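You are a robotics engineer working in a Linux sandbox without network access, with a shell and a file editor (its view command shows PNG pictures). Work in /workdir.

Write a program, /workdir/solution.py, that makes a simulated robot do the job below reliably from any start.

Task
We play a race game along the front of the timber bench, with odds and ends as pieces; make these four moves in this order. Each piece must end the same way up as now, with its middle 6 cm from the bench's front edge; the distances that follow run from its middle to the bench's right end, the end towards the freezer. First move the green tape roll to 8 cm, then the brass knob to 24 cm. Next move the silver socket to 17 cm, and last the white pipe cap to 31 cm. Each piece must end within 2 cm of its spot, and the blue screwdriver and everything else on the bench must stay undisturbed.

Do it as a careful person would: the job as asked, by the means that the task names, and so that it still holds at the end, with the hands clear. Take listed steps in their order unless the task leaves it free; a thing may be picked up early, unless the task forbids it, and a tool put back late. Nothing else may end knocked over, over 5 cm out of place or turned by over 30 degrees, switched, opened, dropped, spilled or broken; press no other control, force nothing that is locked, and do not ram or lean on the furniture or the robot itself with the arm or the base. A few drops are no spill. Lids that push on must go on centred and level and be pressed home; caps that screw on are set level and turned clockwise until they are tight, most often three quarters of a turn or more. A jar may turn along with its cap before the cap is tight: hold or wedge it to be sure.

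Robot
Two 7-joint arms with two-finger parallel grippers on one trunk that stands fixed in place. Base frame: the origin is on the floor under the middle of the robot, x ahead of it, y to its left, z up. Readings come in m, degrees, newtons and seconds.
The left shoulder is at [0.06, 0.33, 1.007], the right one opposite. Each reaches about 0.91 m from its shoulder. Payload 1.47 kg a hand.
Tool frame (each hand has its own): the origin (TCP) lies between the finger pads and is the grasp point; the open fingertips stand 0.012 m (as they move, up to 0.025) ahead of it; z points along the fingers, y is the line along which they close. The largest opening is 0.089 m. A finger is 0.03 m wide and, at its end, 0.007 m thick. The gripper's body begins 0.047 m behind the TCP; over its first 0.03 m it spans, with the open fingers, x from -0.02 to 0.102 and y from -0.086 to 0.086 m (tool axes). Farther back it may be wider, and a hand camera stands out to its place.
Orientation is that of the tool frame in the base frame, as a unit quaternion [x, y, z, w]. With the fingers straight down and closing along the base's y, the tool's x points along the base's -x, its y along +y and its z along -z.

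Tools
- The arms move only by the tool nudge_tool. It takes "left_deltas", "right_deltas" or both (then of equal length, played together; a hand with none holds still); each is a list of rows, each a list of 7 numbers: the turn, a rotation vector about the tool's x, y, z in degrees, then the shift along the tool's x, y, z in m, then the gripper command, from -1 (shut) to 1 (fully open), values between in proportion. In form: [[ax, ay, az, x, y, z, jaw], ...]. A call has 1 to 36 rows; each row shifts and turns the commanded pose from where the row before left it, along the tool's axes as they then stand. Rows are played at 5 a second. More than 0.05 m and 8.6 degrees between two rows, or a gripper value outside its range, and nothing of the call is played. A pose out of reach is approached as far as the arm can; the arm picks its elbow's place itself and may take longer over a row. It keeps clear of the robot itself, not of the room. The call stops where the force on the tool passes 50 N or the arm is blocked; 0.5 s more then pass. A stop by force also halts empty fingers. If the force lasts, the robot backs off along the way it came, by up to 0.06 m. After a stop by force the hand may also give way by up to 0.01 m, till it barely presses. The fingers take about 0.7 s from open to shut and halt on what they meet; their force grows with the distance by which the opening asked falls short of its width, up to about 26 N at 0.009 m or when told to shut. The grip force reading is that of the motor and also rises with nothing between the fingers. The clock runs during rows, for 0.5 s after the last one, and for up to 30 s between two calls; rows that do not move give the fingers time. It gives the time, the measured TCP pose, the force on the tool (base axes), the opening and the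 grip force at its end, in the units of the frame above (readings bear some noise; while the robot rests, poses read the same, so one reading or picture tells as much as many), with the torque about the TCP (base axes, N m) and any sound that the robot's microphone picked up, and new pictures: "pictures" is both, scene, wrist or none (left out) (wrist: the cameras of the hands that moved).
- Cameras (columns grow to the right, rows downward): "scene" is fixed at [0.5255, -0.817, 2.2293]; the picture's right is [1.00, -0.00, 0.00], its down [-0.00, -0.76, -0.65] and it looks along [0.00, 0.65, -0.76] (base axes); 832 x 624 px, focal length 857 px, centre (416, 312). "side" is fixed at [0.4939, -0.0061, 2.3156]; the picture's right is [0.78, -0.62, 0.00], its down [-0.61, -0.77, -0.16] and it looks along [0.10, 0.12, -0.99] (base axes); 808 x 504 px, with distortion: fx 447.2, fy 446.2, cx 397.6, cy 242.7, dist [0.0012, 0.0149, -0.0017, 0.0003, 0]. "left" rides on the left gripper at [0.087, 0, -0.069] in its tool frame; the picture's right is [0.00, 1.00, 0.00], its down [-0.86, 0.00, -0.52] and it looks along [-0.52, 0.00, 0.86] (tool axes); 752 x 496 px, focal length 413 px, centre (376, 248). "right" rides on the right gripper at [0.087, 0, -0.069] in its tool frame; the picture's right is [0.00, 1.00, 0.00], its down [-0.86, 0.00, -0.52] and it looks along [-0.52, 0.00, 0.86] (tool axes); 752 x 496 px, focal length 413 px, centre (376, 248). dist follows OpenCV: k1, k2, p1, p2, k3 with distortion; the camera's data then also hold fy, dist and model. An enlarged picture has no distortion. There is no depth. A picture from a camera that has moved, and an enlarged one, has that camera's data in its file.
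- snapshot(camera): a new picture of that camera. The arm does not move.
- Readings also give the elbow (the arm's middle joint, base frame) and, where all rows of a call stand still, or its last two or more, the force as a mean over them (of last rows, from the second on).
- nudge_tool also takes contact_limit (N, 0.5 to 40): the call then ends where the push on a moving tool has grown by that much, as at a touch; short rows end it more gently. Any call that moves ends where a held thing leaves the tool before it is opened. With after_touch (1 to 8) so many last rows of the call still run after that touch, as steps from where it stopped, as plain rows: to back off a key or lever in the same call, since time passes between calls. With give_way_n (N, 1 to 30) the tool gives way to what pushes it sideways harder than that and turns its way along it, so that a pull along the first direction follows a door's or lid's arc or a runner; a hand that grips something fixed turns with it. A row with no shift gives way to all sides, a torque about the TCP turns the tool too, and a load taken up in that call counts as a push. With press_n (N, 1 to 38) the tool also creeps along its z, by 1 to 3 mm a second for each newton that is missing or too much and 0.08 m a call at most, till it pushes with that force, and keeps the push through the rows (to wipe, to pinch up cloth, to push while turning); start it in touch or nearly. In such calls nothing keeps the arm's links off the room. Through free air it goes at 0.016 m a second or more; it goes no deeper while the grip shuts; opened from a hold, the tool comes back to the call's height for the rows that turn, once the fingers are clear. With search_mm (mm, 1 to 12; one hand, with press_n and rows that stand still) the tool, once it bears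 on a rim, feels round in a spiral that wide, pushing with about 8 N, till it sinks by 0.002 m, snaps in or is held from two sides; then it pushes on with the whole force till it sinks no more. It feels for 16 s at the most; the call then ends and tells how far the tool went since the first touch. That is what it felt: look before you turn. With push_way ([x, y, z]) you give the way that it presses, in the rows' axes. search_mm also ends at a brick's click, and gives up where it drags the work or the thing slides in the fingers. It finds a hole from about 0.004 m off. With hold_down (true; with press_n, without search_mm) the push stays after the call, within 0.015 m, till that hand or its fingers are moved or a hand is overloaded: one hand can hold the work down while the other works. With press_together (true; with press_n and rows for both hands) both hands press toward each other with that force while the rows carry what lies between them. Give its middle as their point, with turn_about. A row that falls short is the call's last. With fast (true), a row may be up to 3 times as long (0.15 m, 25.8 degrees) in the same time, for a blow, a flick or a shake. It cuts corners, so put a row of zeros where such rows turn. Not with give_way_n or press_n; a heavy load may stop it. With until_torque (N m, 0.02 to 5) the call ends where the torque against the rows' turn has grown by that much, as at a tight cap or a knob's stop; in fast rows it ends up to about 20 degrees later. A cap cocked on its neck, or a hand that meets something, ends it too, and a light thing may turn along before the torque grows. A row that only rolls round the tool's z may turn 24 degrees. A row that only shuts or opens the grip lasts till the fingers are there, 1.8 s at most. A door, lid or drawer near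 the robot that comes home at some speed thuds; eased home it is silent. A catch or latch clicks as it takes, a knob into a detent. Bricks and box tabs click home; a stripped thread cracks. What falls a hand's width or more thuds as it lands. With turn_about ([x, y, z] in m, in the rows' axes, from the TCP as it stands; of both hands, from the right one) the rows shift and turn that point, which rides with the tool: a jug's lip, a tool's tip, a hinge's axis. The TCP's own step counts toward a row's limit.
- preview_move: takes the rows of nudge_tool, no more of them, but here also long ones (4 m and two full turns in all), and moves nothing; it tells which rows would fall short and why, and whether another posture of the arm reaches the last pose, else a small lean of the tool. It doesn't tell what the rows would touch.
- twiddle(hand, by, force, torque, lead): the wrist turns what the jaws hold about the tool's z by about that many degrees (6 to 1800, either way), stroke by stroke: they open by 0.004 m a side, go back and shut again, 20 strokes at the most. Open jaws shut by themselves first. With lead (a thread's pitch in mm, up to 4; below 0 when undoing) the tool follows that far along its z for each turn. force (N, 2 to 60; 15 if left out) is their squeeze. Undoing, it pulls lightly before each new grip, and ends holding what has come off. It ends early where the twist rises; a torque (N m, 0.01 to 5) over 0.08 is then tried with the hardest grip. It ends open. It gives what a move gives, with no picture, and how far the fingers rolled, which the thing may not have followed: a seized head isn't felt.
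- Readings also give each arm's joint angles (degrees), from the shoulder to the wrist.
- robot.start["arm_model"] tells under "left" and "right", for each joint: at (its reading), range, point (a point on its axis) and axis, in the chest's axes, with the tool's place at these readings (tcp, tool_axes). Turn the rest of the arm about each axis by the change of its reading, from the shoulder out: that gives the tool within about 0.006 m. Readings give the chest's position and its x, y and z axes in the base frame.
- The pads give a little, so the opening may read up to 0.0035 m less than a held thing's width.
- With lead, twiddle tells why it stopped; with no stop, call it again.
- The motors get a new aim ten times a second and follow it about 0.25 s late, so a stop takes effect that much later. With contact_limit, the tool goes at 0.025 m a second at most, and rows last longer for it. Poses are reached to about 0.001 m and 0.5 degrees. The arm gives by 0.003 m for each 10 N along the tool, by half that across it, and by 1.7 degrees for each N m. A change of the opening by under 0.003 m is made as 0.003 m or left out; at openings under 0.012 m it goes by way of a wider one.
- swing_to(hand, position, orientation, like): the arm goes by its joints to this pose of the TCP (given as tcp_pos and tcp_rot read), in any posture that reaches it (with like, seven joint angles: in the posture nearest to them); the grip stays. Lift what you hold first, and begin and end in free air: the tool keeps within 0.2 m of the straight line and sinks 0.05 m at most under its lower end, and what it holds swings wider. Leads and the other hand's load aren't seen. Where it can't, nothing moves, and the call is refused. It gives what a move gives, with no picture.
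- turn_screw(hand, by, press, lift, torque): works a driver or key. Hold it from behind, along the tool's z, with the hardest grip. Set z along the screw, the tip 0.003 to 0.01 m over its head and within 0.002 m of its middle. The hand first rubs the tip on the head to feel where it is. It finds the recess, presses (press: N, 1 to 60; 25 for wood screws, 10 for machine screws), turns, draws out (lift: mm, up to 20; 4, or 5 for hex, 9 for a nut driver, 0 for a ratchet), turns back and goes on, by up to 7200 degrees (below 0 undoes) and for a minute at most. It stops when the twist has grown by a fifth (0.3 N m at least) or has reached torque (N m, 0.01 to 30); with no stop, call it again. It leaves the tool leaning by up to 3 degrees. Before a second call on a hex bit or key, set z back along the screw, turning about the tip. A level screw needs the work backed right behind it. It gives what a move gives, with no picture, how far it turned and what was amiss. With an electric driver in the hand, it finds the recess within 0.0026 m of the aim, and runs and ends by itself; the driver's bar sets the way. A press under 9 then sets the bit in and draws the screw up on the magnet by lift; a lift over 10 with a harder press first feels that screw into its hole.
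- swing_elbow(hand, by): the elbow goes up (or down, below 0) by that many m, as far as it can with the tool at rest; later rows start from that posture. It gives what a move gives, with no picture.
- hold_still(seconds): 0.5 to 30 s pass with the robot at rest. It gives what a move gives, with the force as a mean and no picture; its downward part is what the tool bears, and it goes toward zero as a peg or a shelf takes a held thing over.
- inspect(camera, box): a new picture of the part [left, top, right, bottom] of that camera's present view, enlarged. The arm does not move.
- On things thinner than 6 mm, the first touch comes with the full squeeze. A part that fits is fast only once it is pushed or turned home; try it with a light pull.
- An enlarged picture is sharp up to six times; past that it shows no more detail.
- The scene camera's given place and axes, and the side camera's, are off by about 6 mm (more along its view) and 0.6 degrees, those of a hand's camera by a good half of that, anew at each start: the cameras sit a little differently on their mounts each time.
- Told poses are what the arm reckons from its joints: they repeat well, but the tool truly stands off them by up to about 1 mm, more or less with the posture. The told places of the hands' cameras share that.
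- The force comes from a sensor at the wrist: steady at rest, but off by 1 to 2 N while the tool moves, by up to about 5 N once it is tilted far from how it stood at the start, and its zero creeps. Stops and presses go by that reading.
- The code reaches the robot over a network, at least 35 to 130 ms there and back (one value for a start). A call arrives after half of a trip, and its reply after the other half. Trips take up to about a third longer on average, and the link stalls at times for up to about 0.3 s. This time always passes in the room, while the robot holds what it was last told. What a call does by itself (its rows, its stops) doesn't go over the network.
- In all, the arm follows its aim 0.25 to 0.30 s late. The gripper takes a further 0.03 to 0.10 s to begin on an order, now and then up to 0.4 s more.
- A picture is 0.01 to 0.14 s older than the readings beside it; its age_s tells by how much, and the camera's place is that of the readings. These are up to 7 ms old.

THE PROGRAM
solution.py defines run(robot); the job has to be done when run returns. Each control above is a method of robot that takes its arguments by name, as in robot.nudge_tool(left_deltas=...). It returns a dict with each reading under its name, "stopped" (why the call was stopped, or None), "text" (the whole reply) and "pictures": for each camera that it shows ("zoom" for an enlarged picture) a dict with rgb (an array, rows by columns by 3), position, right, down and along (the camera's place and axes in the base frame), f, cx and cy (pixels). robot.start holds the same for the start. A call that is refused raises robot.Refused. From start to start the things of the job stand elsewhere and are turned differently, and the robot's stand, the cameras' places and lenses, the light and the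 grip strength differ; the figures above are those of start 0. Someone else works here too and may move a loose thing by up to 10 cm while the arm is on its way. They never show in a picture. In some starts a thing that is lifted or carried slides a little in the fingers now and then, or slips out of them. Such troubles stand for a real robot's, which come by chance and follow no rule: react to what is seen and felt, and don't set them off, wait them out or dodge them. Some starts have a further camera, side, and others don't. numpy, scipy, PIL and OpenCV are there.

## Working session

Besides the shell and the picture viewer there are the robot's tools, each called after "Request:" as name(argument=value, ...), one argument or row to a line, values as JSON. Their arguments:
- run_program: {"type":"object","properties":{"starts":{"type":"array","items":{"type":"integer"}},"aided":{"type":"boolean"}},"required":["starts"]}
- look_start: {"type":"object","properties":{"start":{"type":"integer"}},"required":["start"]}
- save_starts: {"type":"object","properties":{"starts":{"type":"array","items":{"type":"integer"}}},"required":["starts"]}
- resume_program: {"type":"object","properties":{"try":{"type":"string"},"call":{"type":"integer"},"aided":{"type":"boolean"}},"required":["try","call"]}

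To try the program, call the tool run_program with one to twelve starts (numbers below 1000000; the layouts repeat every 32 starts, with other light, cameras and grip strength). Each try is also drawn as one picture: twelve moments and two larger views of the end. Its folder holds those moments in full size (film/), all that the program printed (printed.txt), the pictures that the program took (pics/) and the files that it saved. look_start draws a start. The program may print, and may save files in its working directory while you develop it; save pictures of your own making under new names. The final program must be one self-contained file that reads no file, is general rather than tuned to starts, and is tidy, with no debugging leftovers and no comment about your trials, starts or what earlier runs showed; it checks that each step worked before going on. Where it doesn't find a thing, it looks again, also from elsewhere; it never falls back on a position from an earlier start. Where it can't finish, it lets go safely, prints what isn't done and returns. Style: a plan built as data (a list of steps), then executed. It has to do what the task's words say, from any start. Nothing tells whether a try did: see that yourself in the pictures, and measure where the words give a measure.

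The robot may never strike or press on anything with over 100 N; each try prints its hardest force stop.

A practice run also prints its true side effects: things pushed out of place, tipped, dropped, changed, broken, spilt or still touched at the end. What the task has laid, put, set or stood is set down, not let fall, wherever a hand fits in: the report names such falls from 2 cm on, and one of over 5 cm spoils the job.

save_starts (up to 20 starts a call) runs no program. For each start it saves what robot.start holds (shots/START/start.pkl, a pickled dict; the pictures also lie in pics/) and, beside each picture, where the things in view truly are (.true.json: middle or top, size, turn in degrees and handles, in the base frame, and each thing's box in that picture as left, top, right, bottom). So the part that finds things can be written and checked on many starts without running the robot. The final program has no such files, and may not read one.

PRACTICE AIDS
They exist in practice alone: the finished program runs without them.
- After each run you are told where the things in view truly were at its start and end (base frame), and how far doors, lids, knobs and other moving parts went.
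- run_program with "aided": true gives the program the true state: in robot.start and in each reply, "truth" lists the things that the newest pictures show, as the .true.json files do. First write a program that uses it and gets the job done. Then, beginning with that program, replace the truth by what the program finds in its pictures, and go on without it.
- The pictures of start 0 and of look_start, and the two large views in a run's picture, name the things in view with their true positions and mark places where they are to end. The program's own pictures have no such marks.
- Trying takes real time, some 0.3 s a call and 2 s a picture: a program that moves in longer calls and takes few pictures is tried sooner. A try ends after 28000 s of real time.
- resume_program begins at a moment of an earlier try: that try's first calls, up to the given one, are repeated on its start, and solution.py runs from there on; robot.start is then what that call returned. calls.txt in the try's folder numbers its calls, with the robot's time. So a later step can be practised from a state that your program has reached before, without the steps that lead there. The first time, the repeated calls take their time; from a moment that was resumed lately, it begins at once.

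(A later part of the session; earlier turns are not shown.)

Request:
run_program(
  starts=[1000,1001,1002,1003,1004,1005,1006,1007,1008,1009,1010,1011],
  aided=false,
)

```text
start 1000: the program ran to its end; ended at 143 s after 65 calls; force stops 0; side effects: none; picture: runs/019_start1000/film.png
truly, at the start (base frame, m): tape roll middle [0.667, -0.124, 1.08], turned -98.0 degrees; cabinet knob middle [0.614, 0.033, 1.083], turned 153.0 degrees; socket middle [0.687, 0.077, 1.085], turned -92.0 degrees; pipe cap middle [0.645, 0.132, 1.081], turned -43.0 degrees; screwdriver middle [0.63, 0.268, 1.085], turned -90.0 degrees
truly, at the end (base frame, m): tape roll middle [0.639, -0.311, 1.08], turned -114.0 degrees; cabinet knob middle [0.641, -0.151, 1.083], turned 147.0 degrees; socket middle [0.64, -0.221, 1.085], turned -110.0 degrees; pipe cap middle [0.641, -0.082, 1.081], turned -98.0 degrees; screwdriver middle [0.63, 0.268, 1.085], turned -90.0 degrees; screwdriver middle [0.61, 0.5, 1.085], turned -90.0 degrees
truly, parts that move: black chest second drawer slides from 0 (shut) to 213 (open) mm: 0 at the start, 0 to 0 on the way, 0 at the end; black chest third drawer slides from 0 (shut) to 213 (open) mm: 0 at the start, 0 to 0 on the way, 0 at the end; black chest bottom drawer slides from 0 (shut) to 213 (open) mm: 0 at the start, 0 to 0 on the way, 0 at the end; black chest fourth drawer slides from 0 (shut) to 213 (open) mm: 0 at the start, 0 to 0 on the way, 0 at the end; black chest top drawer slides from 0 (shut) to 213 (open) mm: 0 at the start, 0 to 0 on the way, 0 at the end
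All four pieces stand on their spots.

start 1001: the program ran to its end; ended at 161 s after 68 calls; force stops 0; side effects: none; picture: runs/019_start1001/film.png
truly, at the start (base frame, m): tape roll middle [0.668, -0.05, 1.08], turned -112.0 degrees; cabinet knob middle [0.609, 0.057, 1.083], turned -29.0 degrees; socket middle [0.697, 0.169, 1.085], turned -9.0 degrees; pipe cap middle [0.683, 0.38, 1.081], turned -73.0 degrees; screwdriver middle [0.621, 0.331, 1.085], turned -88.0 degrees
truly, at the end (base frame, m): tape roll middle [0.641, -0.261, 1.08], turned -117.0 degrees; cabinet knob middle [0.641, -0.101, 1.083], turned -40.0 degrees; socket middle [0.636, -0.168, 1.085], turned -38.0 degrees; pipe cap middle [0.639, -0.029, 1.081], turned -67.0 degrees; screwdriver middle [0.621, 0.331, 1.085], turned -88.0 degrees; screwdriver middle [0.61, 0.55, 1.085], turned -90.0 degrees
truly, parts that move: black chest second drawer slides from 0 (shut) to 213 (open) mm: 0 at the start, 0 to 0 on the way, 0 at the end; black chest third drawer slides from 0 (shut) to 213 (open) mm: 0 at the start, 0 to 0 on the way, 0 at the end; black chest bottom drawer slides from 0 (shut) to 213 (open) mm: 0 at the start, 0 to 0 on the way, 0 at the end; black chest fourth drawer slides from 0 (shut) to 213 (open) mm: 0 at the start, 0 to 0 on the way, 0 at the end; black chest top drawer slides from 0 (shut) to 213 (open) mm: 0 at the start, 0 to 0 on the way, 0 at the end
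All four pieces stand on their spots.

start 1002: the program ran to its end; ended at 144 s after 65 calls; force stops 0; side effects: none; picture: runs/019_start1002/film.png
truly, at the start (base frame, m): tape roll middle [0.646, -0.141, 1.08], turned 171.0 degrees; cabinet knob middle [0.676, -0.233, 1.083], turned 65.0 degrees; socket middle [0.681, 0.206, 1.085], turned 156.0 degrees; pipe cap middle [0.654, 0.07, 1.081], turned 106.0 degrees; screwdriver middle [0.6, 0.234, 1.085], turned -95.0 degrees; black chest second drawer middle [0.796, 0.06, 1.22], slid to 0.0 (shut 0.0, open 0.213); black chest third drawer middle [0.798, 0.06, 1.305], slid to 0.0 (shut 0.0, open 0.213); black chest bottom drawer middle [0.795, 0.06, 1.126], slid to 0.0 (shut 0.0, open 0.213); black chest fourth drawer middle [0.801, 0.06, 1.377], slid to 0.0 (shut 0.0, open 0.213)
truly, at the end (base frame, m): tape roll middle [0.639, -0.31, 1.08], turned 160.0 degrees; cabinet knob middle [0.642, -0.15, 1.083], turned 70.0 degrees; socket middle [0.643, -0.219, 1.085], turned 127.0 degrees; pipe cap middle [0.641, -0.08, 1.081], turned 91.0 degrees; screwdriver middle [0.6, 0.234, 1.085], turned -95.0 degrees; screwdriver middle [0.61, 0.5, 1.085], turned -90.0 degrees
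truly, parts that move: black chest second drawer slides from 0 (shut) to 213 (open) mm: 0 at the start, 0 to 0 on the way, 0 at the end; black chest third drawer slides from 0 (shut) to 213 (open) mm: 0 at the start, 0 to 0 on the way, 0 at the end; black chest bottom drawer slides from 0 (shut) to 213 (open) mm: 0 at the start, 0 to 0 on the way, 0 at the end; black chest fourth drawer slides from 0 (shut) to 213 (open) mm: 0 at the start, 0 to 0 on the way, 0 at the end; black chest top drawer slides from 0 (shut) to 213 (open) mm: 0 at the start, 0 to 0 on the way, 0 at the end
All four pieces stand on their spots.

start 1003: the program ran to its end; ended at 140 s after 63 calls; force stops 0; side effects: none; picture: runs/019_start1003/film.png
truly, at the start (base frame, m): tape roll middle [0.714, -0.171, 1.08], turned -11.0 degrees; cabinet knob middle [0.645, -0.034, 1.083], turned 114.0 degrees; socket middle [0.732, -0.017, 1.085], turned 31.0 degrees; pipe cap middle [0.744, 0.081, 1.081], turned 61.0 degrees; screwdriver middle [0.68, 0.185, 1.085], turned -90.0 degrees
truly, at the end (base frame, m): tape roll middle [0.687, -0.36, 1.08], turned -27.0 degrees; cabinet knob middle [0.688, -0.199, 1.083], turned 107.0 degrees; socket middle [0.689, -0.269, 1.085], turned 16.0 degrees; pipe cap middle [0.69, -0.132, 1.081], turned 53.0 degrees; screwdriver middle [0.68, 0.185, 1.085], turned -90.0 degrees; screwdriver middle [0.66, 0.45, 1.085], turned -90.0 degrees
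truly, parts that move: black chest second drawer slides from 0 (shut) to 213 (open) mm: 0 at the start, 0 to 0 on the way, 0 at the end; black chest third drawer slides from 0 (shut) to 213 (open) mm: 0 at the start, 0 to 0 on the way, 0 at the end; black chest bottom drawer slides from 0 (shut) to 213 (open) mm: 0 at the start, 0 to 0 on the way, 0 at the end; black chest fourth drawer slides from 0 (shut) to 213 (open) mm: 0 at the start, 0 to 0 on the way, 0 at the end; black chest top drawer slides from 0 (shut) to 213 (open) mm: 0 at the start, 0 to 0 on the way, 0 at the end
All four pieces stand on their spots.

start 1004: the program ran to its end; ended at 134 s after 65 calls; force stops 0; side effects: none; picture: runs/019_start1004/film.png
truly, at the start (base frame, m): tape roll middle [0.494, 0.378, 1.08], turned 148.0 degrees; cabinet knob middle [0.567, 0.323, 1.083], turned 153.0 degrees; socket middle [0.243, 0.617, 1.085], turned 33.0 degrees; pipe cap middle [0.375, 0.472, 1.081], turned -170.0 degrees; screwdriver middle [0.303, 0.629, 1.085], turned -45.0 degrees; black chest third drawer middle [0.486, 0.642, 1.305], slid to 0.0 (shut 0.0, open 0.213); black chest second drawer middle [0.485, 0.641, 1.22], slid to 0.0 (shut 0.0, open 0.213); black chest fourth drawer middle [0.489, 0.645, 1.377], slid to 0.0 (shut 0.0, open 0.213); black chest top drawer middle [0.489, 0.645, 1.436], slid to 0.0 (shut 0.0, open 0.213); black chest bottom drawer middle [0.484, 0.64, 1.126], slid to 0.0 (shut 0.0, open 0.213)
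truly, at the end (base frame, m): tape roll middle [0.634, 0.266, 1.08], turned 148.0 degrees; cabinet knob middle [0.523, 0.382, 1.083], turned 153.0 degrees; socket middle [0.574, 0.333, 1.085], turned 10.0 degrees; pipe cap middle [0.475, 0.432, 1.081], turned -170.0 degrees; screwdriver middle [0.303, 0.629, 1.085], turned -45.0 degrees; black chest second drawer middle [0.485, 0.641, 1.22], slid to 0.0 (shut 0.0, open 0.213); black chest third drawer middle [0.486, 0.642, 1.305], slid to 0.0 (shut 0.0, open 0.213); black chest bottom drawer middle [0.484, 0.64, 1.126], slid to 0.0 (shut 0.0, open 0.213); black chest fourth drawer middle [0.489, 0.645, 1.377], slid to 0.0 (shut 0.0, open 0.213); black chest top drawer middle [0.489, 0.645, 1.436], slid to 0.0 (shut 0.0, open 0.213)
truly, parts that move: black chest third drawer slides from 0 (shut) to 213 (open) mm: 0 at the start, 0 to 0 on the way, 0 at the end; black chest second drawer slides from 0 (shut) to 213 (open) mm: 0 at the start, 0 to 0 on the way, 0 at the end; black chest fourth drawer slides from 0 (shut) to 213 (open) mm: 0 at the start, 0 to 0 on the way, 0 at the end; black chest top drawer slides from 0 (shut) to 213 (open) mm: 0 at the start, 0 to 0 on the way, 0 at the end; black chest bottom drawer slides from 0 (shut) to 213 (open) mm: 0 at the start, 0 to 0 on the way, 0 at the end
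All four pieces stand on their spots.

start 1005: the program ran to its end; ended at 169 s after 69 calls; force stops 0; side effects: none; picture: runs/019_start1005/film.png
truly, at the start (base frame, m): tape roll middle [0.674, 0.002, 1.079], turned -167.0 degrees; cabinet knob middle [0.713, 0.084, 1.083], turned -162.0 degrees; socket middle [0.648, 0.083, 1.085], turned -77.0 degrees; pipe cap middle [0.71, 0.228, 1.081], turned -90.0 degrees; screwdriver middle [0.652, 0.235, 1.085], turned 83.0 degrees
truly, at the end (base frame, m): tape roll middle [0.693, -0.261, 1.08], turned 168.0 degrees; cabinet knob middle [0.686, -0.101, 1.083], turned 170.0 degrees; socket middle [0.698, -0.171, 1.085], turned -103.0 degrees; pipe cap middle [0.694, -0.033, 1.081], turned -101.0 degrees; screwdriver middle [0.652, 0.235, 1.085], turned 83.0 degrees
truly, parts that move: black chest second drawer slides from 0 (shut) to 213 (open) mm: 0 at the start, 0 to 0 on the way, 0 at the end; black chest third drawer slides from 0 (shut) to 213 (open) mm: 0 at the start, 0 to 0 on the way, 0 at the end; black chest bottom drawer slides from 0 (shut) to 213 (open) mm: 0 at the start, 0 to 0 on the way, 0 at the end; black chest fourth drawer slides from 0 (shut) to 213 (open) mm: 0 at the start, 0 to 0 on the way, 0 at the end; black chest top drawer slides from 0 (shut) to 213 (open) mm: 0 at the start, 0 to 0 on the way, 0 at the end
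All four pieces stand on their spots.

start 1006: the program ran to its end; ended at 144 s after 65 calls; force stops 0; side effects: none; picture: runs/019_start1006/film.png
truly, at the start (base frame, m): tape roll middle [0.587, -0.161, 1.08], turned -122.0 degrees; cabinet knob middle [0.558, -0.05, 1.083], turned -90.0 degrees; socket middle [0.618, 0.159, 1.085], turned 72.0 degrees; pipe cap middle [0.606, 0.216, 1.081], turned 28.0 degrees; screwdriver middle [0.548, 0.18, 1.085], turned -90.0 degrees; black chest third drawer middle [0.748, 0.06, 1.305], slid to 0.0 (shut 0.0, open 0.213)
truly, at the end (base frame, m): tape roll middle [0.591, -0.309, 1.08], turned -132.0 degrees; cabinet knob middle [0.591, -0.149, 1.083], turned -90.0 degrees; socket middle [0.591, -0.219, 1.085], turned 38.0 degrees; pipe cap middle [0.591, -0.08, 1.081], turned 13.0 degrees; screwdriver middle [0.548, 0.18, 1.085], turned -90.0 degrees; screwdriver middle [0.56, 0.5, 1.085], turned -90.0 degrees; hardware pack middle [0.67, 0.5, 1.125], turned -76.0 degrees
truly, parts that move: black chest third drawer slides from 0 (shut) to 213 (open) mm: 0 at the start, 0 to 0 on the way, 0 at the end; black chest second drawer slides from 0 (shut) to 213 (open) mm: 0 at the start, 0 to 0 on the way, 0 at the end; black chest bottom drawer slides from 0 (shut) to 213 (open) mm: 0 at the start, 0 to 0 on the way, 0 at the end; black chest fourth drawer slides from 0 (shut) to 213 (open) mm: 0 at the start, 0 to 0 on the way, 0 at the end; black chest top drawer slides from 0 (shut) to 213 (open) mm: 0 at the start, 0 to 0 on the way, 0 at the end
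All four pieces stand on their spots.

start 1007: the program ran to its end; ended at 139 s after 64 calls; force stops 0; side effects: none; picture: runs/019_start1007/film.png
truly, at the start (base frame, m): tape roll middle [0.673, -0.112, 1.079], turned 131.0 degrees; cabinet knob middle [0.725, 0.0, 1.083], turned -43.0 degrees; socket middle [0.732, 0.075, 1.085], turned 69.0 degrees; pipe cap middle [0.732, 0.161, 1.081], turned -32.0 degrees; screwdriver middle [0.68, 0.28, 1.085], turned -90.0 degrees
truly, at the end (base frame, m): tape roll middle [0.691, -0.26, 1.08], turned 122.0 degrees; cabinet knob middle [0.69, -0.099, 1.083], turned -58.0 degrees; socket middle [0.691, -0.169, 1.085], turned 54.0 degrees; pipe cap middle [0.693, -0.03, 1.081], turned -36.0 degrees; screwdriver middle [0.68, 0.28, 1.085], turned -90.0 degrees
truly, parts that move: black chest second drawer slides from 0 (shut) to 213 (open) mm: 0 at the start, 0 to 0 on the way, 0 at the end; black chest third drawer slides from 0 (shut) to 213 (open) mm: 0 at the start, 0 to 0 on the way, 0 at the end; black chest bottom drawer slides from 0 (shut) to 213 (open) mm: 0 at the start, 0 to 0 on the way, 0 at the end; black chest fourth drawer slides from 0 (shut) to 213 (open) mm: 0 at the start, 0 to 0 on the way, 0 at the end; black chest top drawer slides from 0 (shut) to 213 (open) mm: 0 at the start, 0 to 0 on the way, 0 at the end
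All four pieces stand on their spots.

start 1008: the program ran to its end; ended at 146 s after 66 calls; force stops 0; side effects: none; picture: runs/019_start1008/film.png
truly, at the start (base frame, m): tape roll middle [0.615, -0.055, 1.08], turned 155.0 degrees; cabinet knob middle [0.548, 0.056, 1.083], turned 4.0 degrees; socket middle [0.571, 0.143, 1.085], turned 96.0 degrees; pipe cap middle [0.643, 0.347, 1.081], turned 174.0 degrees; screwdriver middle [0.561, 0.297, 1.085], turned 85.0 degrees; black chest second drawer middle [0.746, 0.11, 1.22], slid to 0.0 (shut 0.0, open 0.213); black chest third drawer middle [0.748, 0.11, 1.305], slid to 0.0 (shut 0.0, open 0.213); black chest bottom drawer middle [0.745, 0.11, 1.126], slid to 0.0 (shut 0.0, open 0.213); black chest fourth drawer middle [0.751, 0.11, 1.377], slid to 0.0 (shut 0.0, open 0.213); black chest top drawer middle [0.752, 0.11, 1.436], slid to 0.0 (shut 0.0, open 0.213)
truly, at the end (base frame, m): tape roll middle [0.59, -0.261, 1.08], turned 151.0 degrees; cabinet knob middle [0.59, -0.101, 1.083], turned 4.0 degrees; socket middle [0.585, -0.173, 1.085], turned 73.0 degrees; pipe cap middle [0.586, -0.033, 1.081], turned 173.0 degrees; screwdriver middle [0.561, 0.297, 1.085], turned 85.0 degrees; screwdriver middle [0.56, 0.55, 1.085], turned -90.0 degrees; hardware pack middle [0.67, 0.55, 1.125], turned -76.0 degrees
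truly, parts that move: black chest second drawer slides from 0 (shut) to 213 (open) mm: 0 at the start, 0 to 0 on the way, 0 at the end; black chest third drawer slides from 0 (shut) to 213 (open) mm: 0 at the start, 0 to 0 on the way, 0 at the end; black chest bottom drawer slides from 0 (shut) to 213 (open) mm: 0 at the start, 0 to 0 on the way, 0 at the end; black chest fourth drawer slides from 0 (shut) to 213 (open) mm: 0 at the start, 0 to 0 on the way, 0 at the end; black chest top drawer slides from 0 (shut) to 213 (open) mm: 0 at the start, 0 to 0 on the way, 0 at the end
All four pieces stand on their spots.

start 1009: the program ran to its end; ended at 144 s after 65 calls; force stops 0; side effects: none; picture: runs/019_start1009/film.png
truly, at the start (base frame, m): tape roll middle [0.695, -0.169, 1.079], turned 75.0 degrees; cabinet knob middle [0.675, 0.006, 1.083], turned -13.0 degrees; socket middle [0.734, -0.001, 1.085], turned 101.0 degrees; pipe cap middle [0.732, 0.263, 1.081], turned -151.0 degrees; screwdriver middle [0.67, 0.271, 1.085], turned -95.0 degrees
truly, at the end (base frame, m): tape roll middle [0.69, -0.311, 1.08], turned 65.0 degrees; cabinet knob middle [0.692, -0.151, 1.083], turned -18.0 degrees; socket middle [0.691, -0.221, 1.085], turned 100.0 degrees; pipe cap middle [0.691, -0.08, 1.081], turned -179.0 degrees; screwdriver middle [0.67, 0.271, 1.085], turned -95.0 degrees; screwdriver middle [0.66, 0.5, 1.085], turned -90.0 degrees
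truly, parts that move: black chest second drawer slides from 0 (shut) to 213 (open) mm: 0 at the start, 0 to 0 on the way, 0 at the end; black chest third drawer slides from 0 (shut) to 213 (open) mm: 0 at the start, 0 to 0 on the way, 0 at the end; black chest bottom drawer slides from 0 (shut) to 213 (open) mm: 0 at the start, 0 to 0 on the way, 0 at the end; black chest fourth drawer slides from 0 (shut) to 213 (open) mm: 0 at the start, 0 to 0 on the way, 0 at the end; black chest top drawer slides from 0 (shut) to 213 (open) mm: 0 at the start, 0 to 0 on the way, 0 at the end
All four pieces stand on their spots.

start 1010: the program ran to its end; ended at 147 s after 65 calls; force stops 0; side effects: none; picture: runs/019_start1010/film.png
truly, at the start (base frame, m): tape roll middle [0.679, -0.141, 1.08], turned 34.0 degrees; cabinet knob middle [0.647, -0.038, 1.083], turned -124.0 degrees; socket middle [0.663, 0.084, 1.085], turned -79.0 degrees; pipe cap middle [0.693, 0.222, 1.081], turned -150.0 degrees; screwdriver middle [0.63, 0.237, 1.085], turned -90.0 degrees
truly, at the end (base frame, m): tape roll middle [0.64, -0.309, 1.08], turned 19.0 degrees; cabinet knob middle [0.641, -0.151, 1.083], turned -124.0 degrees; socket middle [0.639, -0.22, 1.085], turned -94.0 degrees; pipe cap middle [0.641, -0.079, 1.081], turned -150.0 degrees; screwdriver middle [0.63, 0.237, 1.085], turned -90.0 degrees; screwdriver middle [0.61, 0.5, 1.085], turned -90.0 degrees
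truly, parts that move: black chest second drawer slides from 0 (shut) to 213 (open) mm: 0 at the start, 0 to 0 on the way, 0 at the end; black chest third drawer slides from 0 (shut) to 213 (open) mm: 0 at the start, 0 to 0 on the way, 0 at the end; black chest bottom drawer slides from 0 (shut) to 213 (open) mm: 0 at the start, 0 to 0 on the way, 0 at the end; black chest fourth drawer slides from 0 (shut) to 213 (open) mm: 0 at the start, 0 to 0 on the way, 0 at the end; black chest top drawer slides from 0 (shut) to 213 (open) mm: 0 at the start, 0 to 0 on the way, 0 at the end
All four pieces stand on their spots.

start 1011: the program ran to its end; ended at 131 s after 66 calls; force stops 0; side effects: none; picture: runs/019_start1011/film.png
truly, at the start (base frame, m): tape roll middle [0.57, -0.174, 1.08], turned -56.0 degrees; cabinet knob middle [0.566, 0.006, 1.083], turned -144.0 degrees; socket middle [0.635, 0.019, 1.085], turned 28.0 degrees; pipe cap middle [0.628, 0.076, 1.081], turned -15.0 degrees; screwdriver middle [0.585, 0.247, 1.085], turned -127.0 degrees; black chest second drawer middle [0.746, 0.01, 1.22], slid to 0.0 (shut 0.0, open 0.213); black chest third drawer middle [0.748, 0.01, 1.305], slid to 0.0 (shut 0.0, open 0.213)
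truly, at the end (base frame, m): tape roll middle [0.59, -0.363, 1.08], turned -71.0 degrees; cabinet knob middle [0.588, -0.203, 1.083], turned -145.0 degrees; socket middle [0.59, -0.272, 1.085], turned 9.0 degrees; pipe cap middle [0.592, -0.132, 1.081], turned -24.0 degrees; screwdriver middle [0.585, 0.247, 1.085], turned -127.0 degrees; screwdriver middle [0.56, 0.45, 1.085], turned -90.0 degrees; hardware pack middle [0.67, 0.45, 1.125], turned -76.0 degrees
truly, parts that move: black chest second drawer slides from 0 (shut) to 213 (open) mm: 0 at the start, 0 to 0 on the way, 0 at the end; black chest third drawer slides from 0 (shut) to 213 (open) mm: 0 at the start, 0 to 0 on the way, 0 at the end; black chest bottom drawer slides from 0 (shut) to 213 (open) mm: 0 at the start, 0 to 0 on the way, 0 at the end; black chest fourth drawer slides from 0 (shut) to 213 (open) mm: 0 at the start, 0 to 0 on the way, 0 at the end; black chest top drawer slides from 0 (shut) to 213 (open) mm: 0 at the start, 0 to 0 on the way, 0 at the end
All four pieces stand on their spots.
```

Request:
run_program(
  starts=[1012,1013,1014,1015,1016,1017,1018,1019,1020,1021],
  aided=false,
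)

```text
start 1012: the program ran to its end; ended at 125 s after 64 calls; force stops 0; side effects: none; picture: runs/020_start1012/film.png
truly, at the start (base frame, m): tape roll middle [0.617, -0.135, 1.08], turned -4.0 degrees; cabinet knob middle [0.581, -0.013, 1.083], turned -11.0 degrees; socket middle [0.65, -0.04, 1.085], turned 76.0 degrees; pipe cap middle [0.564, 0.045, 1.081], turned -80.0 degrees; screwdriver middle [0.584, 0.199, 1.085], turned 107.0 degrees; black chest second drawer middle [0.746, 0.06, 1.22], slid to 0.0 (shut 0.0, open 0.213); black chest third drawer middle [0.748, 0.06, 1.305], slid to 0.0 (shut 0.0, open 0.213)
truly, at the end (base frame, m): tape roll middle [0.591, -0.312, 1.08], turned -14.0 degrees; cabinet knob middle [0.59, -0.15, 1.083], turned 4.0 degrees; socket middle [0.591, -0.221, 1.085], turned 72.0 degrees; pipe cap middle [0.592, -0.082, 1.081], turned -79.0 degrees; screwdriver middle [0.584, 0.199, 1.085], turned 107.0 degrees; screwdriver middle [0.56, 0.5, 1.085], turned -90.0 degrees; hardware pack middle [0.67, 0.5, 1.125], turned -76.0 degrees
truly, parts that move: black chest second drawer slides from 0 (shut) to 213 (open) mm: 0 at the start, 0 to 0 on the way, 0 at the end; black chest third drawer slides from 0 (shut) to 213 (open) mm: 0 at the start, 0 to 0 on the way, 0 at the end; black chest bottom drawer slides from 0 (shut) to 213 (open) mm: 0 at the start, 0 to 0 on the way, 0 at the end; black chest fourth drawer slides from 0 (shut) to 213 (open) mm: 0 at the start, 0 to 0 on the way, 0 at the end; black chest top drawer slides from 0 (shut) to 213 (open) mm: 0 at the start, 0 to 0 on the way, 0 at the end
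All four pieces stand on their spots.

start 1013: the program ran to its end; ended at 127 s after 63 calls; force stops 0; side effects: none; picture: runs/020_start1013/film.png
truly, at the start (base frame, m): tape roll middle [0.625, -0.226, 1.08], turned 92.0 degrees; cabinet knob middle [0.618, -0.043, 1.083], turned 146.0 degrees; socket middle [0.609, 0.226, 1.085], turned 105.0 degrees; pipe cap middle [0.691, -0.048, 1.081], turned 116.0 degrees; screwdriver middle [0.665, 0.18, 1.085], turned -90.0 degrees
truly, at the end (base frame, m): tape roll middle [0.64, -0.311, 1.08], turned 87.0 degrees; cabinet knob middle [0.642, -0.15, 1.083], turned 146.0 degrees; socket middle [0.645, -0.222, 1.085], turned 70.0 degrees; pipe cap middle [0.645, -0.08, 1.081], turned 113.0 degrees; screwdriver middle [0.665, 0.18, 1.085], turned -90.0 degrees; screwdriver middle [0.61, 0.5, 1.085], turned -90.0 degrees
truly, parts that move: black chest second drawer slides from 0 (shut) to 213 (open) mm: 0 at the start, 0 to 0 on the way, 0 at the end; black chest third drawer slides from 0 (shut) to 213 (open) mm: 0 at the start, 0 to 0 on the way, 0 at the end; black chest bottom drawer slides from 0 (shut) to 213 (open) mm: 0 at the start, 0 to 0 on the way, 0 at the end; black chest fourth drawer slides from 0 (shut) to 213 (open) mm: 0 at the start, 0 to 0 on the way, 0 at the end; black chest top drawer slides from 0 (shut) to 213 (open) mm: 0 at the start, 0 to 0 on the way, 0 at the end
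All four pieces stand on their spots.

start 1014: the program ran to its end; ended at 140 s after 65 calls; force stops 0; side effects: none; picture: runs/020_start1014/film.png
truly, at the start (base frame, m): tape roll middle [0.668, -0.091, 1.08], turned 124.0 degrees; cabinet knob middle [0.662, 0.008, 1.083], turned -83.0 degrees; socket middle [0.628, 0.127, 1.085], turned 97.0 degrees; pipe cap middle [0.688, 0.24, 1.081], turned 84.0 degrees; screwdriver middle [0.63, 0.292, 1.085], turned -90.0 degrees
truly, at the end (base frame, m): tape roll middle [0.639, -0.26, 1.08], turned 110.0 degrees; cabinet knob middle [0.642, -0.099, 1.083], turned -80.0 degrees; socket middle [0.639, -0.17, 1.085], turned 82.0 degrees; pipe cap middle [0.64, -0.03, 1.081], turned 83.0 degrees; screwdriver middle [0.63, 0.292, 1.085], turned -90.0 degrees; screwdriver middle [0.61, 0.55, 1.085], turned -90.0 degrees
truly, parts that move: black chest second drawer slides from 0 (shut) to 213 (open) mm: 0 at the start, 0 to 0 on the way, 0 at the end; black chest third drawer slides from 0 (shut) to 213 (open) mm: 0 at the start, 0 to 0 on the way, 0 at the end; black chest bottom drawer slides from 0 (shut) to 213 (open) mm: 0 at the start, 0 to 0 on the way, 0 at the end; black chest fourth drawer slides from 0 (shut) to 213 (open) mm: 0 at the start, 0 to 0 on the way, 0 at the end; black chest top drawer slides from 0 (shut) to 213 (open) mm: 0 at the start, 0 to 0 on the way, 0 at the end
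All four pieces stand on their spots.

start 1015: the program ran to its end; ended at 130 s after 63 calls; force stops 0; side effects: none; picture: runs/020_start1015/film.png
truly, at the start (base frame, m): tape roll middle [0.627, -0.09, 1.08], turned -24.0 degrees; cabinet knob middle [0.64, 0.01, 1.083], turned 68.0 degrees; socket middle [0.615, 0.106, 1.085], turned -21.0 degrees; pipe cap middle [0.579, 0.019, 1.081], turned -20.0 degrees; screwdriver middle [0.58, 0.261, 1.085], turned -90.0 degrees; black chest third drawer middle [0.748, 0.06, 1.305], slid to 0.0 (shut 0.0, open 0.213); black chest second drawer middle [0.746, 0.06, 1.22], slid to 0.0 (shut 0.0, open 0.213); black chest fourth drawer middle [0.751, 0.06, 1.377], slid to 0.0 (shut 0.0, open 0.213)
truly, at the end (base frame, m): tape roll middle [0.587, -0.31, 1.08], turned -31.0 degrees; cabinet knob middle [0.591, -0.149, 1.083], turned 69.0 degrees; socket middle [0.591, -0.22, 1.085], turned -41.0 degrees; pipe cap middle [0.59, -0.081, 1.081], turned -22.0 degrees; screwdriver middle [0.58, 0.261, 1.085], turned -90.0 degrees; screwdriver middle [0.56, 0.5, 1.085], turned -90.0 degrees; hardware pack middle [0.67, 0.5, 1.125], turned -76.0 degrees
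truly, parts that move: black chest third drawer slides from 0 (shut) to 213 (open) mm: 0 at the start, 0 to 0 on the way, 0 at the end; black chest second drawer slides from 0 (shut) to 213 (open) mm: 0 at the start, 0 to 0 on the way, 0 at the end; black chest fourth drawer slides from 0 (shut) to 213 (open) mm: 0 at the start, 0 to 0 on the way, 0 at the end; black chest bottom drawer slides from 0 (shut) to 213 (open) mm: 0 at the start, 0 to 0 on the way, 0 at the end; black chest top drawer slides from 0 (shut) to 213 (open) mm: 0 at the start, 0 to 0 on the way, 0 at the end
All four pieces stand on their spots.

start 1016: the program ran to its end; ended at 148 s after 65 calls; force stops 0; side effects: none; picture: runs/020_start1016/film.png
truly, at the start (base frame, m): tape roll middle [0.63, -0.073, 1.079], turned -166.0 degrees; cabinet knob middle [0.669, 0.033, 1.083], turned -17.0 degrees; socket middle [0.649, 0.142, 1.085], turned -85.0 degrees; pipe cap middle [0.698, 0.263, 1.081], turned -106.0 degrees; screwdriver middle [0.63, 0.323, 1.085], turned -90.0 degrees
truly, at the end (base frame, m): tape roll middle [0.641, -0.26, 1.08], turned -176.0 degrees; cabinet knob middle [0.642, -0.1, 1.083], turned -27.0 degrees; socket middle [0.642, -0.171, 1.085], turned -102.0 degrees; pipe cap middle [0.645, -0.031, 1.081], turned -114.0 degrees; screwdriver middle [0.63, 0.323, 1.085], turned -90.0 degrees; screwdriver middle [0.61, 0.55, 1.085], turned -90.0 degrees
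truly, parts that move: black chest second drawer slides from 0 (shut) to 213 (open) mm: 0 at the start, 0 to 0 on the way, 0 at the end; black chest third drawer slides from 0 (shut) to 213 (open) mm: 0 at the start, 0 to 0 on the way, 0 at the end; black chest bottom drawer slides from 0 (shut) to 213 (open) mm: 0 at the start, 0 to 0 on the way, 0 at the end; black chest fourth drawer slides from 0 (shut) to 213 (open) mm: 0 at the start, 0 to 0 on the way, 0 at the end; black chest top drawer slides from 0 (shut) to 213 (open) mm: 0 at the start, 0 to 0 on the way, 0 at the end
All four pieces stand on their spots.

start 1017: the program ran to its end; ended at 150 s after 66 calls; force stops 0; side effects: none; picture: runs/020_start1017/film.png
truly, at the start (base frame, m): tape roll middle [0.618, -0.121, 1.08], turned 139.0 degrees; cabinet knob middle [0.56, 0.045, 1.083], turned -156.0 degrees; socket middle [0.646, 0.036, 1.085], turned 110.0 degrees; pipe cap middle [0.58, 0.137, 1.081], turned 157.0 degrees; screwdriver middle [0.572, 0.317, 1.085], turned -86.0 degrees; black chest second drawer middle [0.746, 0.11, 1.22], slid to 0.0 (shut 0.0, open 0.213); black chest third drawer middle [0.748, 0.11, 1.305], slid to 0.0 (shut 0.0, open 0.213)
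truly, at the end (base frame, m): tape roll middle [0.589, -0.258, 1.08], turned 134.0 degrees; cabinet knob middle [0.591, -0.098, 1.083], turned -159.0 degrees; socket middle [0.588, -0.168, 1.085], turned 109.0 degrees; pipe cap middle [0.589, -0.029, 1.081], turned 157.0 degrees; screwdriver middle [0.572, 0.317, 1.085], turned -86.0 degrees; screwdriver middle [0.56, 0.55, 1.085], turned -90.0 degrees; hardware pack middle [0.67, 0.55, 1.125], turned -76.0 degrees
truly, parts that move: black chest second drawer slides from 0 (shut) to 213 (open) mm: 0 at the start, 0 to 0 on the way, 0 at the end; black chest third drawer slides from 0 (shut) to 213 (open) mm: 0 at the start, 0 to 0 on the way, 0 at the end; black chest bottom drawer slides from 0 (shut) to 213 (open) mm: 0 at the start, 0 to 0 on the way, 0 at the end; black chest fourth drawer slides from 0 (shut) to 213 (open) mm: 0 at the start, 0 to 0 on the way, 0 at the end; black chest top drawer slides from 0 (shut) to 213 (open) mm: 0 at the start, 0 to 0 on the way, 0 at the end
All four pieces stand on their spots.

start 1018: the program ran to its end; ended at 154 s after 70 calls; force stops 0; side effects: none; picture: runs/020_start1018/film.png
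truly, at the start (base frame, m): tape roll middle [0.504, 0.422, 1.08], turned 138.0 degrees; cabinet knob middle [0.401, 0.47, 1.083], turned -172.0 degrees; socket middle [0.309, 0.535, 1.085], turned 54.0 degrees; pipe cap middle [0.426, 0.552, 1.081], turned -88.0 degrees; screwdriver middle [0.218, 0.633, 1.085], turned 128.0 degrees; hardware pack middle [0.12, 0.898, 1.125], turned -31.0 degrees; screwdriver middle [0.042, 0.82, 1.085], turned -45.0 degrees; black chest second drawer middle [0.485, 0.641, 1.22], slid to 0.0 (shut 0.0, open 0.213); black chest third drawer middle [0.486, 0.642, 1.305], slid to 0.0 (shut 0.0, open 0.213); black chest bottom drawer middle [0.484, 0.64, 1.126], slid to 0.0 (shut 0.0, open 0.213); black chest fourth drawer middle [0.489, 0.645, 1.377], slid to 0.0 (shut 0.0, open 0.213); black chest top drawer middle [0.489, 0.645, 1.436], slid to 0.0 (shut 0.0, open 0.213); work glove middle [0.443, 0.825, 1.496], turned -45.0 degrees; work glove middle [0.443, 0.827, 1.523], turned -42.0 degrees
truly, at the end (base frame, m): tape roll middle [0.634, 0.267, 1.08], turned 142.0 degrees; cabinet knob middle [0.523, 0.382, 1.083], turned -173.0 degrees; socket middle [0.567, 0.329, 1.085], turned 57.0 degrees; pipe cap middle [0.476, 0.434, 1.081], turned -87.0 degrees; screwdriver middle [0.218, 0.633, 1.085], turned 128.0 degrees; black chest second drawer middle [0.485, 0.641, 1.22], slid to 0.0 (shut 0.0, open 0.213); black chest third drawer middle [0.486, 0.642, 1.305], slid to 0.0 (shut 0.0, open 0.213); black chest bottom drawer middle [0.484, 0.64, 1.126], slid to 0.0 (shut 0.0, open 0.213); black chest fourth drawer middle [0.489, 0.645, 1.377], slid to 0.0 (shut 0.0, open 0.213); black chest top drawer middle [0.489,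 0.645, 1.436], slid to 0.0 (shut 0.0, open 0.213); ratchet strap middle [0.684, 0.528, 1.111], turned 45.0 degrees
truly, parts that move: black chest second drawer slides from 0 (shut) to 213 (open) mm: 0 at the start, 0 to 0 on the way, 0 at the end; black chest third drawer slides from 0 (shut) to 213 (open) mm: 0 at the start, 0 to 0 on the way, 0 at the end; black chest bottom drawer slides from 0 (shut) to 213 (open) mm: 0 at the start, 0 to 0 on the way, 0 at the end; black chest fourth drawer slides from 0 (shut) to 213 (open) mm: 0 at the start, 0 to 0 on the way, 0 at the end; black chest top drawer slides from 0 (shut) to 213 (open) mm: 0 at the start, 0 to 0 on the way, 0 at the end
All four pieces stand on their spots.

start 1019: the program ran to its end; ended at 151 s after 66 calls; force stops 0; side effects: none; picture: runs/020_start1019/film.png
truly, at the start (base frame, m): tape roll middle [0.71, -0.234, 1.08], turned 53.0 degrees; cabinet knob middle [0.65, -0.093, 1.083], turned 137.0 degrees; socket middle [0.734, -0.026, 1.085], turned -95.0 degrees; pipe cap middle [0.647, 0.176, 1.081], turned 0.0 degrees; screwdriver middle [0.737, 0.185, 1.085], turned -82.0 degrees
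truly, at the end (base frame, m): tape roll middle [0.692, -0.31, 1.08], turned 51.0 degrees; cabinet knob middle [0.691, -0.149, 1.083], turned 135.0 degrees; socket middle [0.69, -0.219, 1.085], turned -106.0 degrees; pipe cap middle [0.691, -0.08, 1.081], turned -35.0 degrees; screwdriver middle [0.737, 0.185, 1.085], turned -82.0 degrees; screwdriver middle [0.66, 0.5, 1.085], turned -90.0 degrees
truly, parts that move: black chest second drawer slides from 0 (shut) to 213 (open) mm: 0 at the start, 0 to 0 on the way, 0 at the end; black chest third drawer slides from 0 (shut) to 213 (open) mm: 0 at the start, 0 to 0 on the way, 0 at the end; black chest bottom drawer slides from 0 (shut) to 213 (open) mm: 0 at the start, 0 to 0 on the way, 0 at the end; black chest fourth drawer slides from 0 (shut) to 213 (open) mm: 0 at the start, 0 to 0 on the way, 0 at the end; black chest top drawer slides from 0 (shut) to 213 (open) mm: 0 at the start, 0 to 0 on the way, 0 at the end
All four pieces stand on their spots.

start 1020: the program ran to its end; ended at 125 s after 62 calls; force stops 0; side effects: none; picture: runs/020_start1020/film.png
truly, at the start (base frame, m): tape roll middle [0.637, -0.135, 1.08], turned -178.0 degrees; cabinet knob middle [0.64, -0.023, 1.083], turned -14.0 degrees; socket middle [0.692, 0.065, 1.085], turned 136.0 degrees; pipe cap middle [0.618, 0.054, 1.081], turned -10.0 degrees; screwdriver middle [0.691, 0.347, 1.085], turned -97.0 degrees
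truly, at the end (base frame, m): tape roll middle [0.639, -0.262, 1.08], turned 172.0 degrees; cabinet knob middle [0.64, -0.102, 1.083], turned -15.0 degrees; socket middle [0.64, -0.17, 1.085], turned 135.0 degrees; pipe cap middle [0.642, -0.031, 1.081], turned -24.0 degrees; screwdriver middle [0.691, 0.347, 1.085], turned -97.0 degrees; screwdriver middle [0.61, 0.55, 1.085], turned -90.0 degrees
truly, parts that move: black chest second drawer slides from 0 (shut) to 213 (open) mm: 0 at the start, 0 to 0 on the way, 0 at the end; black chest third drawer slides from 0 (shut) to 213 (open) mm: 0 at the start, 0 to 0 on the way, 0 at the end; black chest bottom drawer slides from 0 (shut) to 213 (open) mm: 0 at the start, 0 to 0 on the way, 0 at the end; black chest fourth drawer slides from 0 (shut) to 213 (open) mm: 0 at the start, 0 to 0 on the way, 0 at the end; black chest top drawer slides from 0 (shut) to 213 (open) mm: 0 at the start, 0 to 0 on the way, 0 at the end
All four pieces stand on their spots.

start 1021: the program ran to its end; ended at 144 s after 66 calls; force stops 0; side effects: none; picture: runs/020_start1021/film.png
truly, at the start (base frame, m): tape roll middle [0.628, -0.172, 1.079], turned -47.0 degrees; cabinet knob middle [0.602, 0.03, 1.083], turned 169.0 degrees; socket middle [0.687, 0.047, 1.085], turned 34.0 degrees; pipe cap middle [0.599, 0.133, 1.081], turned 82.0 degrees; screwdriver middle [0.63, 0.277, 1.085], turned -90.0 degrees
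truly, at the end (base frame, m): tape roll middle [0.639, -0.311, 1.08], turned -53.0 degrees; cabinet knob middle [0.64, -0.151, 1.083], turned 169.0 degrees; socket middle [0.64, -0.22, 1.085], turned 29.0 degrees; pipe cap middle [0.64, -0.081, 1.081], turned 67.0 degrees; screwdriver middle [0.63, 0.277, 1.085], turned -90.0 degrees; screwdriver middle [0.61, 0.5, 1.085], turned -90.0 degrees
truly, parts that move: black chest second drawer slides from 0 (shut) to 213 (open) mm: 0 at the start, 0 to 0 on the way, 0 at the end; black chest third drawer slides from 0 (shut) to 213 (open) mm: 0 at the start, 0 to 0 on the way, 0 at the end; black chest bottom drawer slides from 0 (shut) to 213 (open) mm: 0 at the start, 0 to 0 on the way, 0 at the end; black chest fourth drawer slides from 0 (shut) to 213 (open) mm: 0 at the start, 0 to 0 on the way, 0 at the end; black chest top drawer slides from 0 (shut) to 213 (open) mm: 0 at the start, 0 to 0 on the way, 0 at the end
All four pieces stand on their spots.
```

```bash
cd /workdir; ls runs/019_start1000 runs/019_start1000/pics | head -20; cat > dev/ends.py <<'EOF'
import sys,glob,cv2,numpy as np
T=[]
for d in sorted(glob.glob('/workdir/runs/'+sys.argv[1]+'_start*')):
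    f=sorted(p for p in glob.glob(d+'/pics/*.png'))[-1];im=cv2.resize(cv2.imread(f)[:330],None,fx=0.6,fy=0.6,interpolation=cv2.INTER_AREA)
    cv2.putText(im,d.split('start')[-1],(5,190),0,0.6,(255,255,255),2);T.append(im)
while len(T)%3: T.append(T[0]*0)
cv2.imwrite('/workdir/viz/ends.png',np.vstack([np.hstack(T[i:i+3]) for i in range(0,len(T),3)]))
EOF
python dev/ends.py 019
```

```text
runs/019_start1000:
calls.txt
film
film.png
pics
printed.txt
solution.py

runs/019_start1000/pics:
000_left.json
000_left.png
000_right.json
000_right.png
000_scene.json
000_scene.png
000_side.json
000_side.png
004_right.json
004_right.png
006_right.json
```

View /workdir/viz/ends.png

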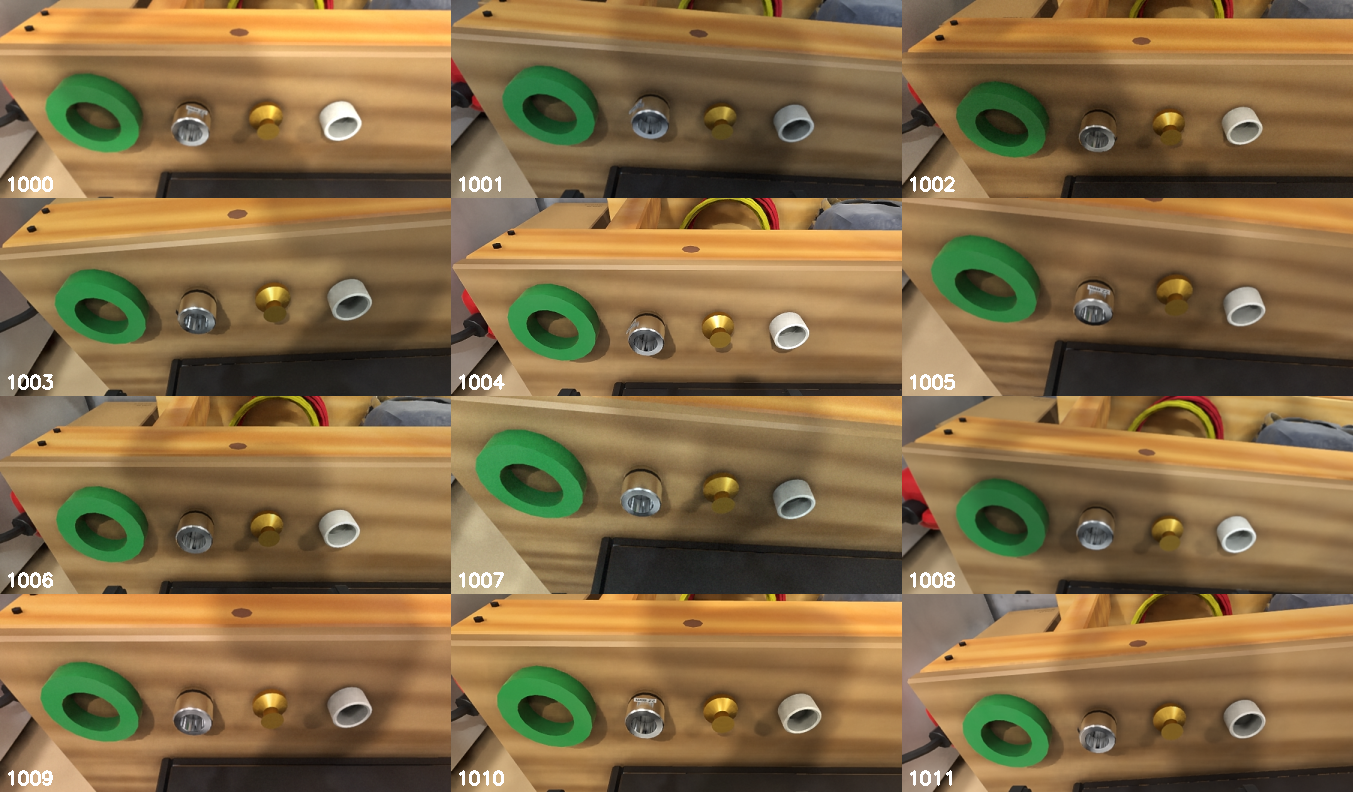

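```bash
cd /workdir && ls runs | tail -30 && wc -l solution.py && md5sum solution.py && grep -n "open(\|truth\|np.save\|imwrite\|pickle" solution.py | head; cat dev/ends.py
```

```text
017_start1
017_start10
017_start12
017_start21
017_start4
018_start12
018_start44
018_start9
019_start1000
019_start1001
019_start1002
019_start1003
019_start1004
019_start1005
019_start1006
019_start1007
019_start1008
019_start1009
019_start1010
019_start1011
020_start1012
020_start1013
020_start1014
020_start1015
020_start1016
020_start1017
020_start1018
020_start1019
020_start1020
020_start1021
936 solution.py
ce660ad8e1957939dcf32380ec1798ad  solution.py
import sys,glob,cv2,numpy as np
T=[]
for d in sorted(glob.glob('/workdir/runs/'+sys.argv[1]+'_start*')):
    f=sorted(p for p in glob.glob(d+'/pics/*.png'))[-1];im=cv2.resize(cv2.imread(f)[:330],None,fx=0.6,fy=0.6,interpolation=cv2.INTER_AREA)
    cv2.putText(im,d.split('start')[-1],(5,190),0,0.6,(255,255,255),2);T.append(im)
while len(T)%3: T.append(T[0]*0)
cv2.imwrite('/workdir/viz/ends.png',np.vstack([np.hstack(T[i:i+3]) for i in range(0,len(T),3)]))
```

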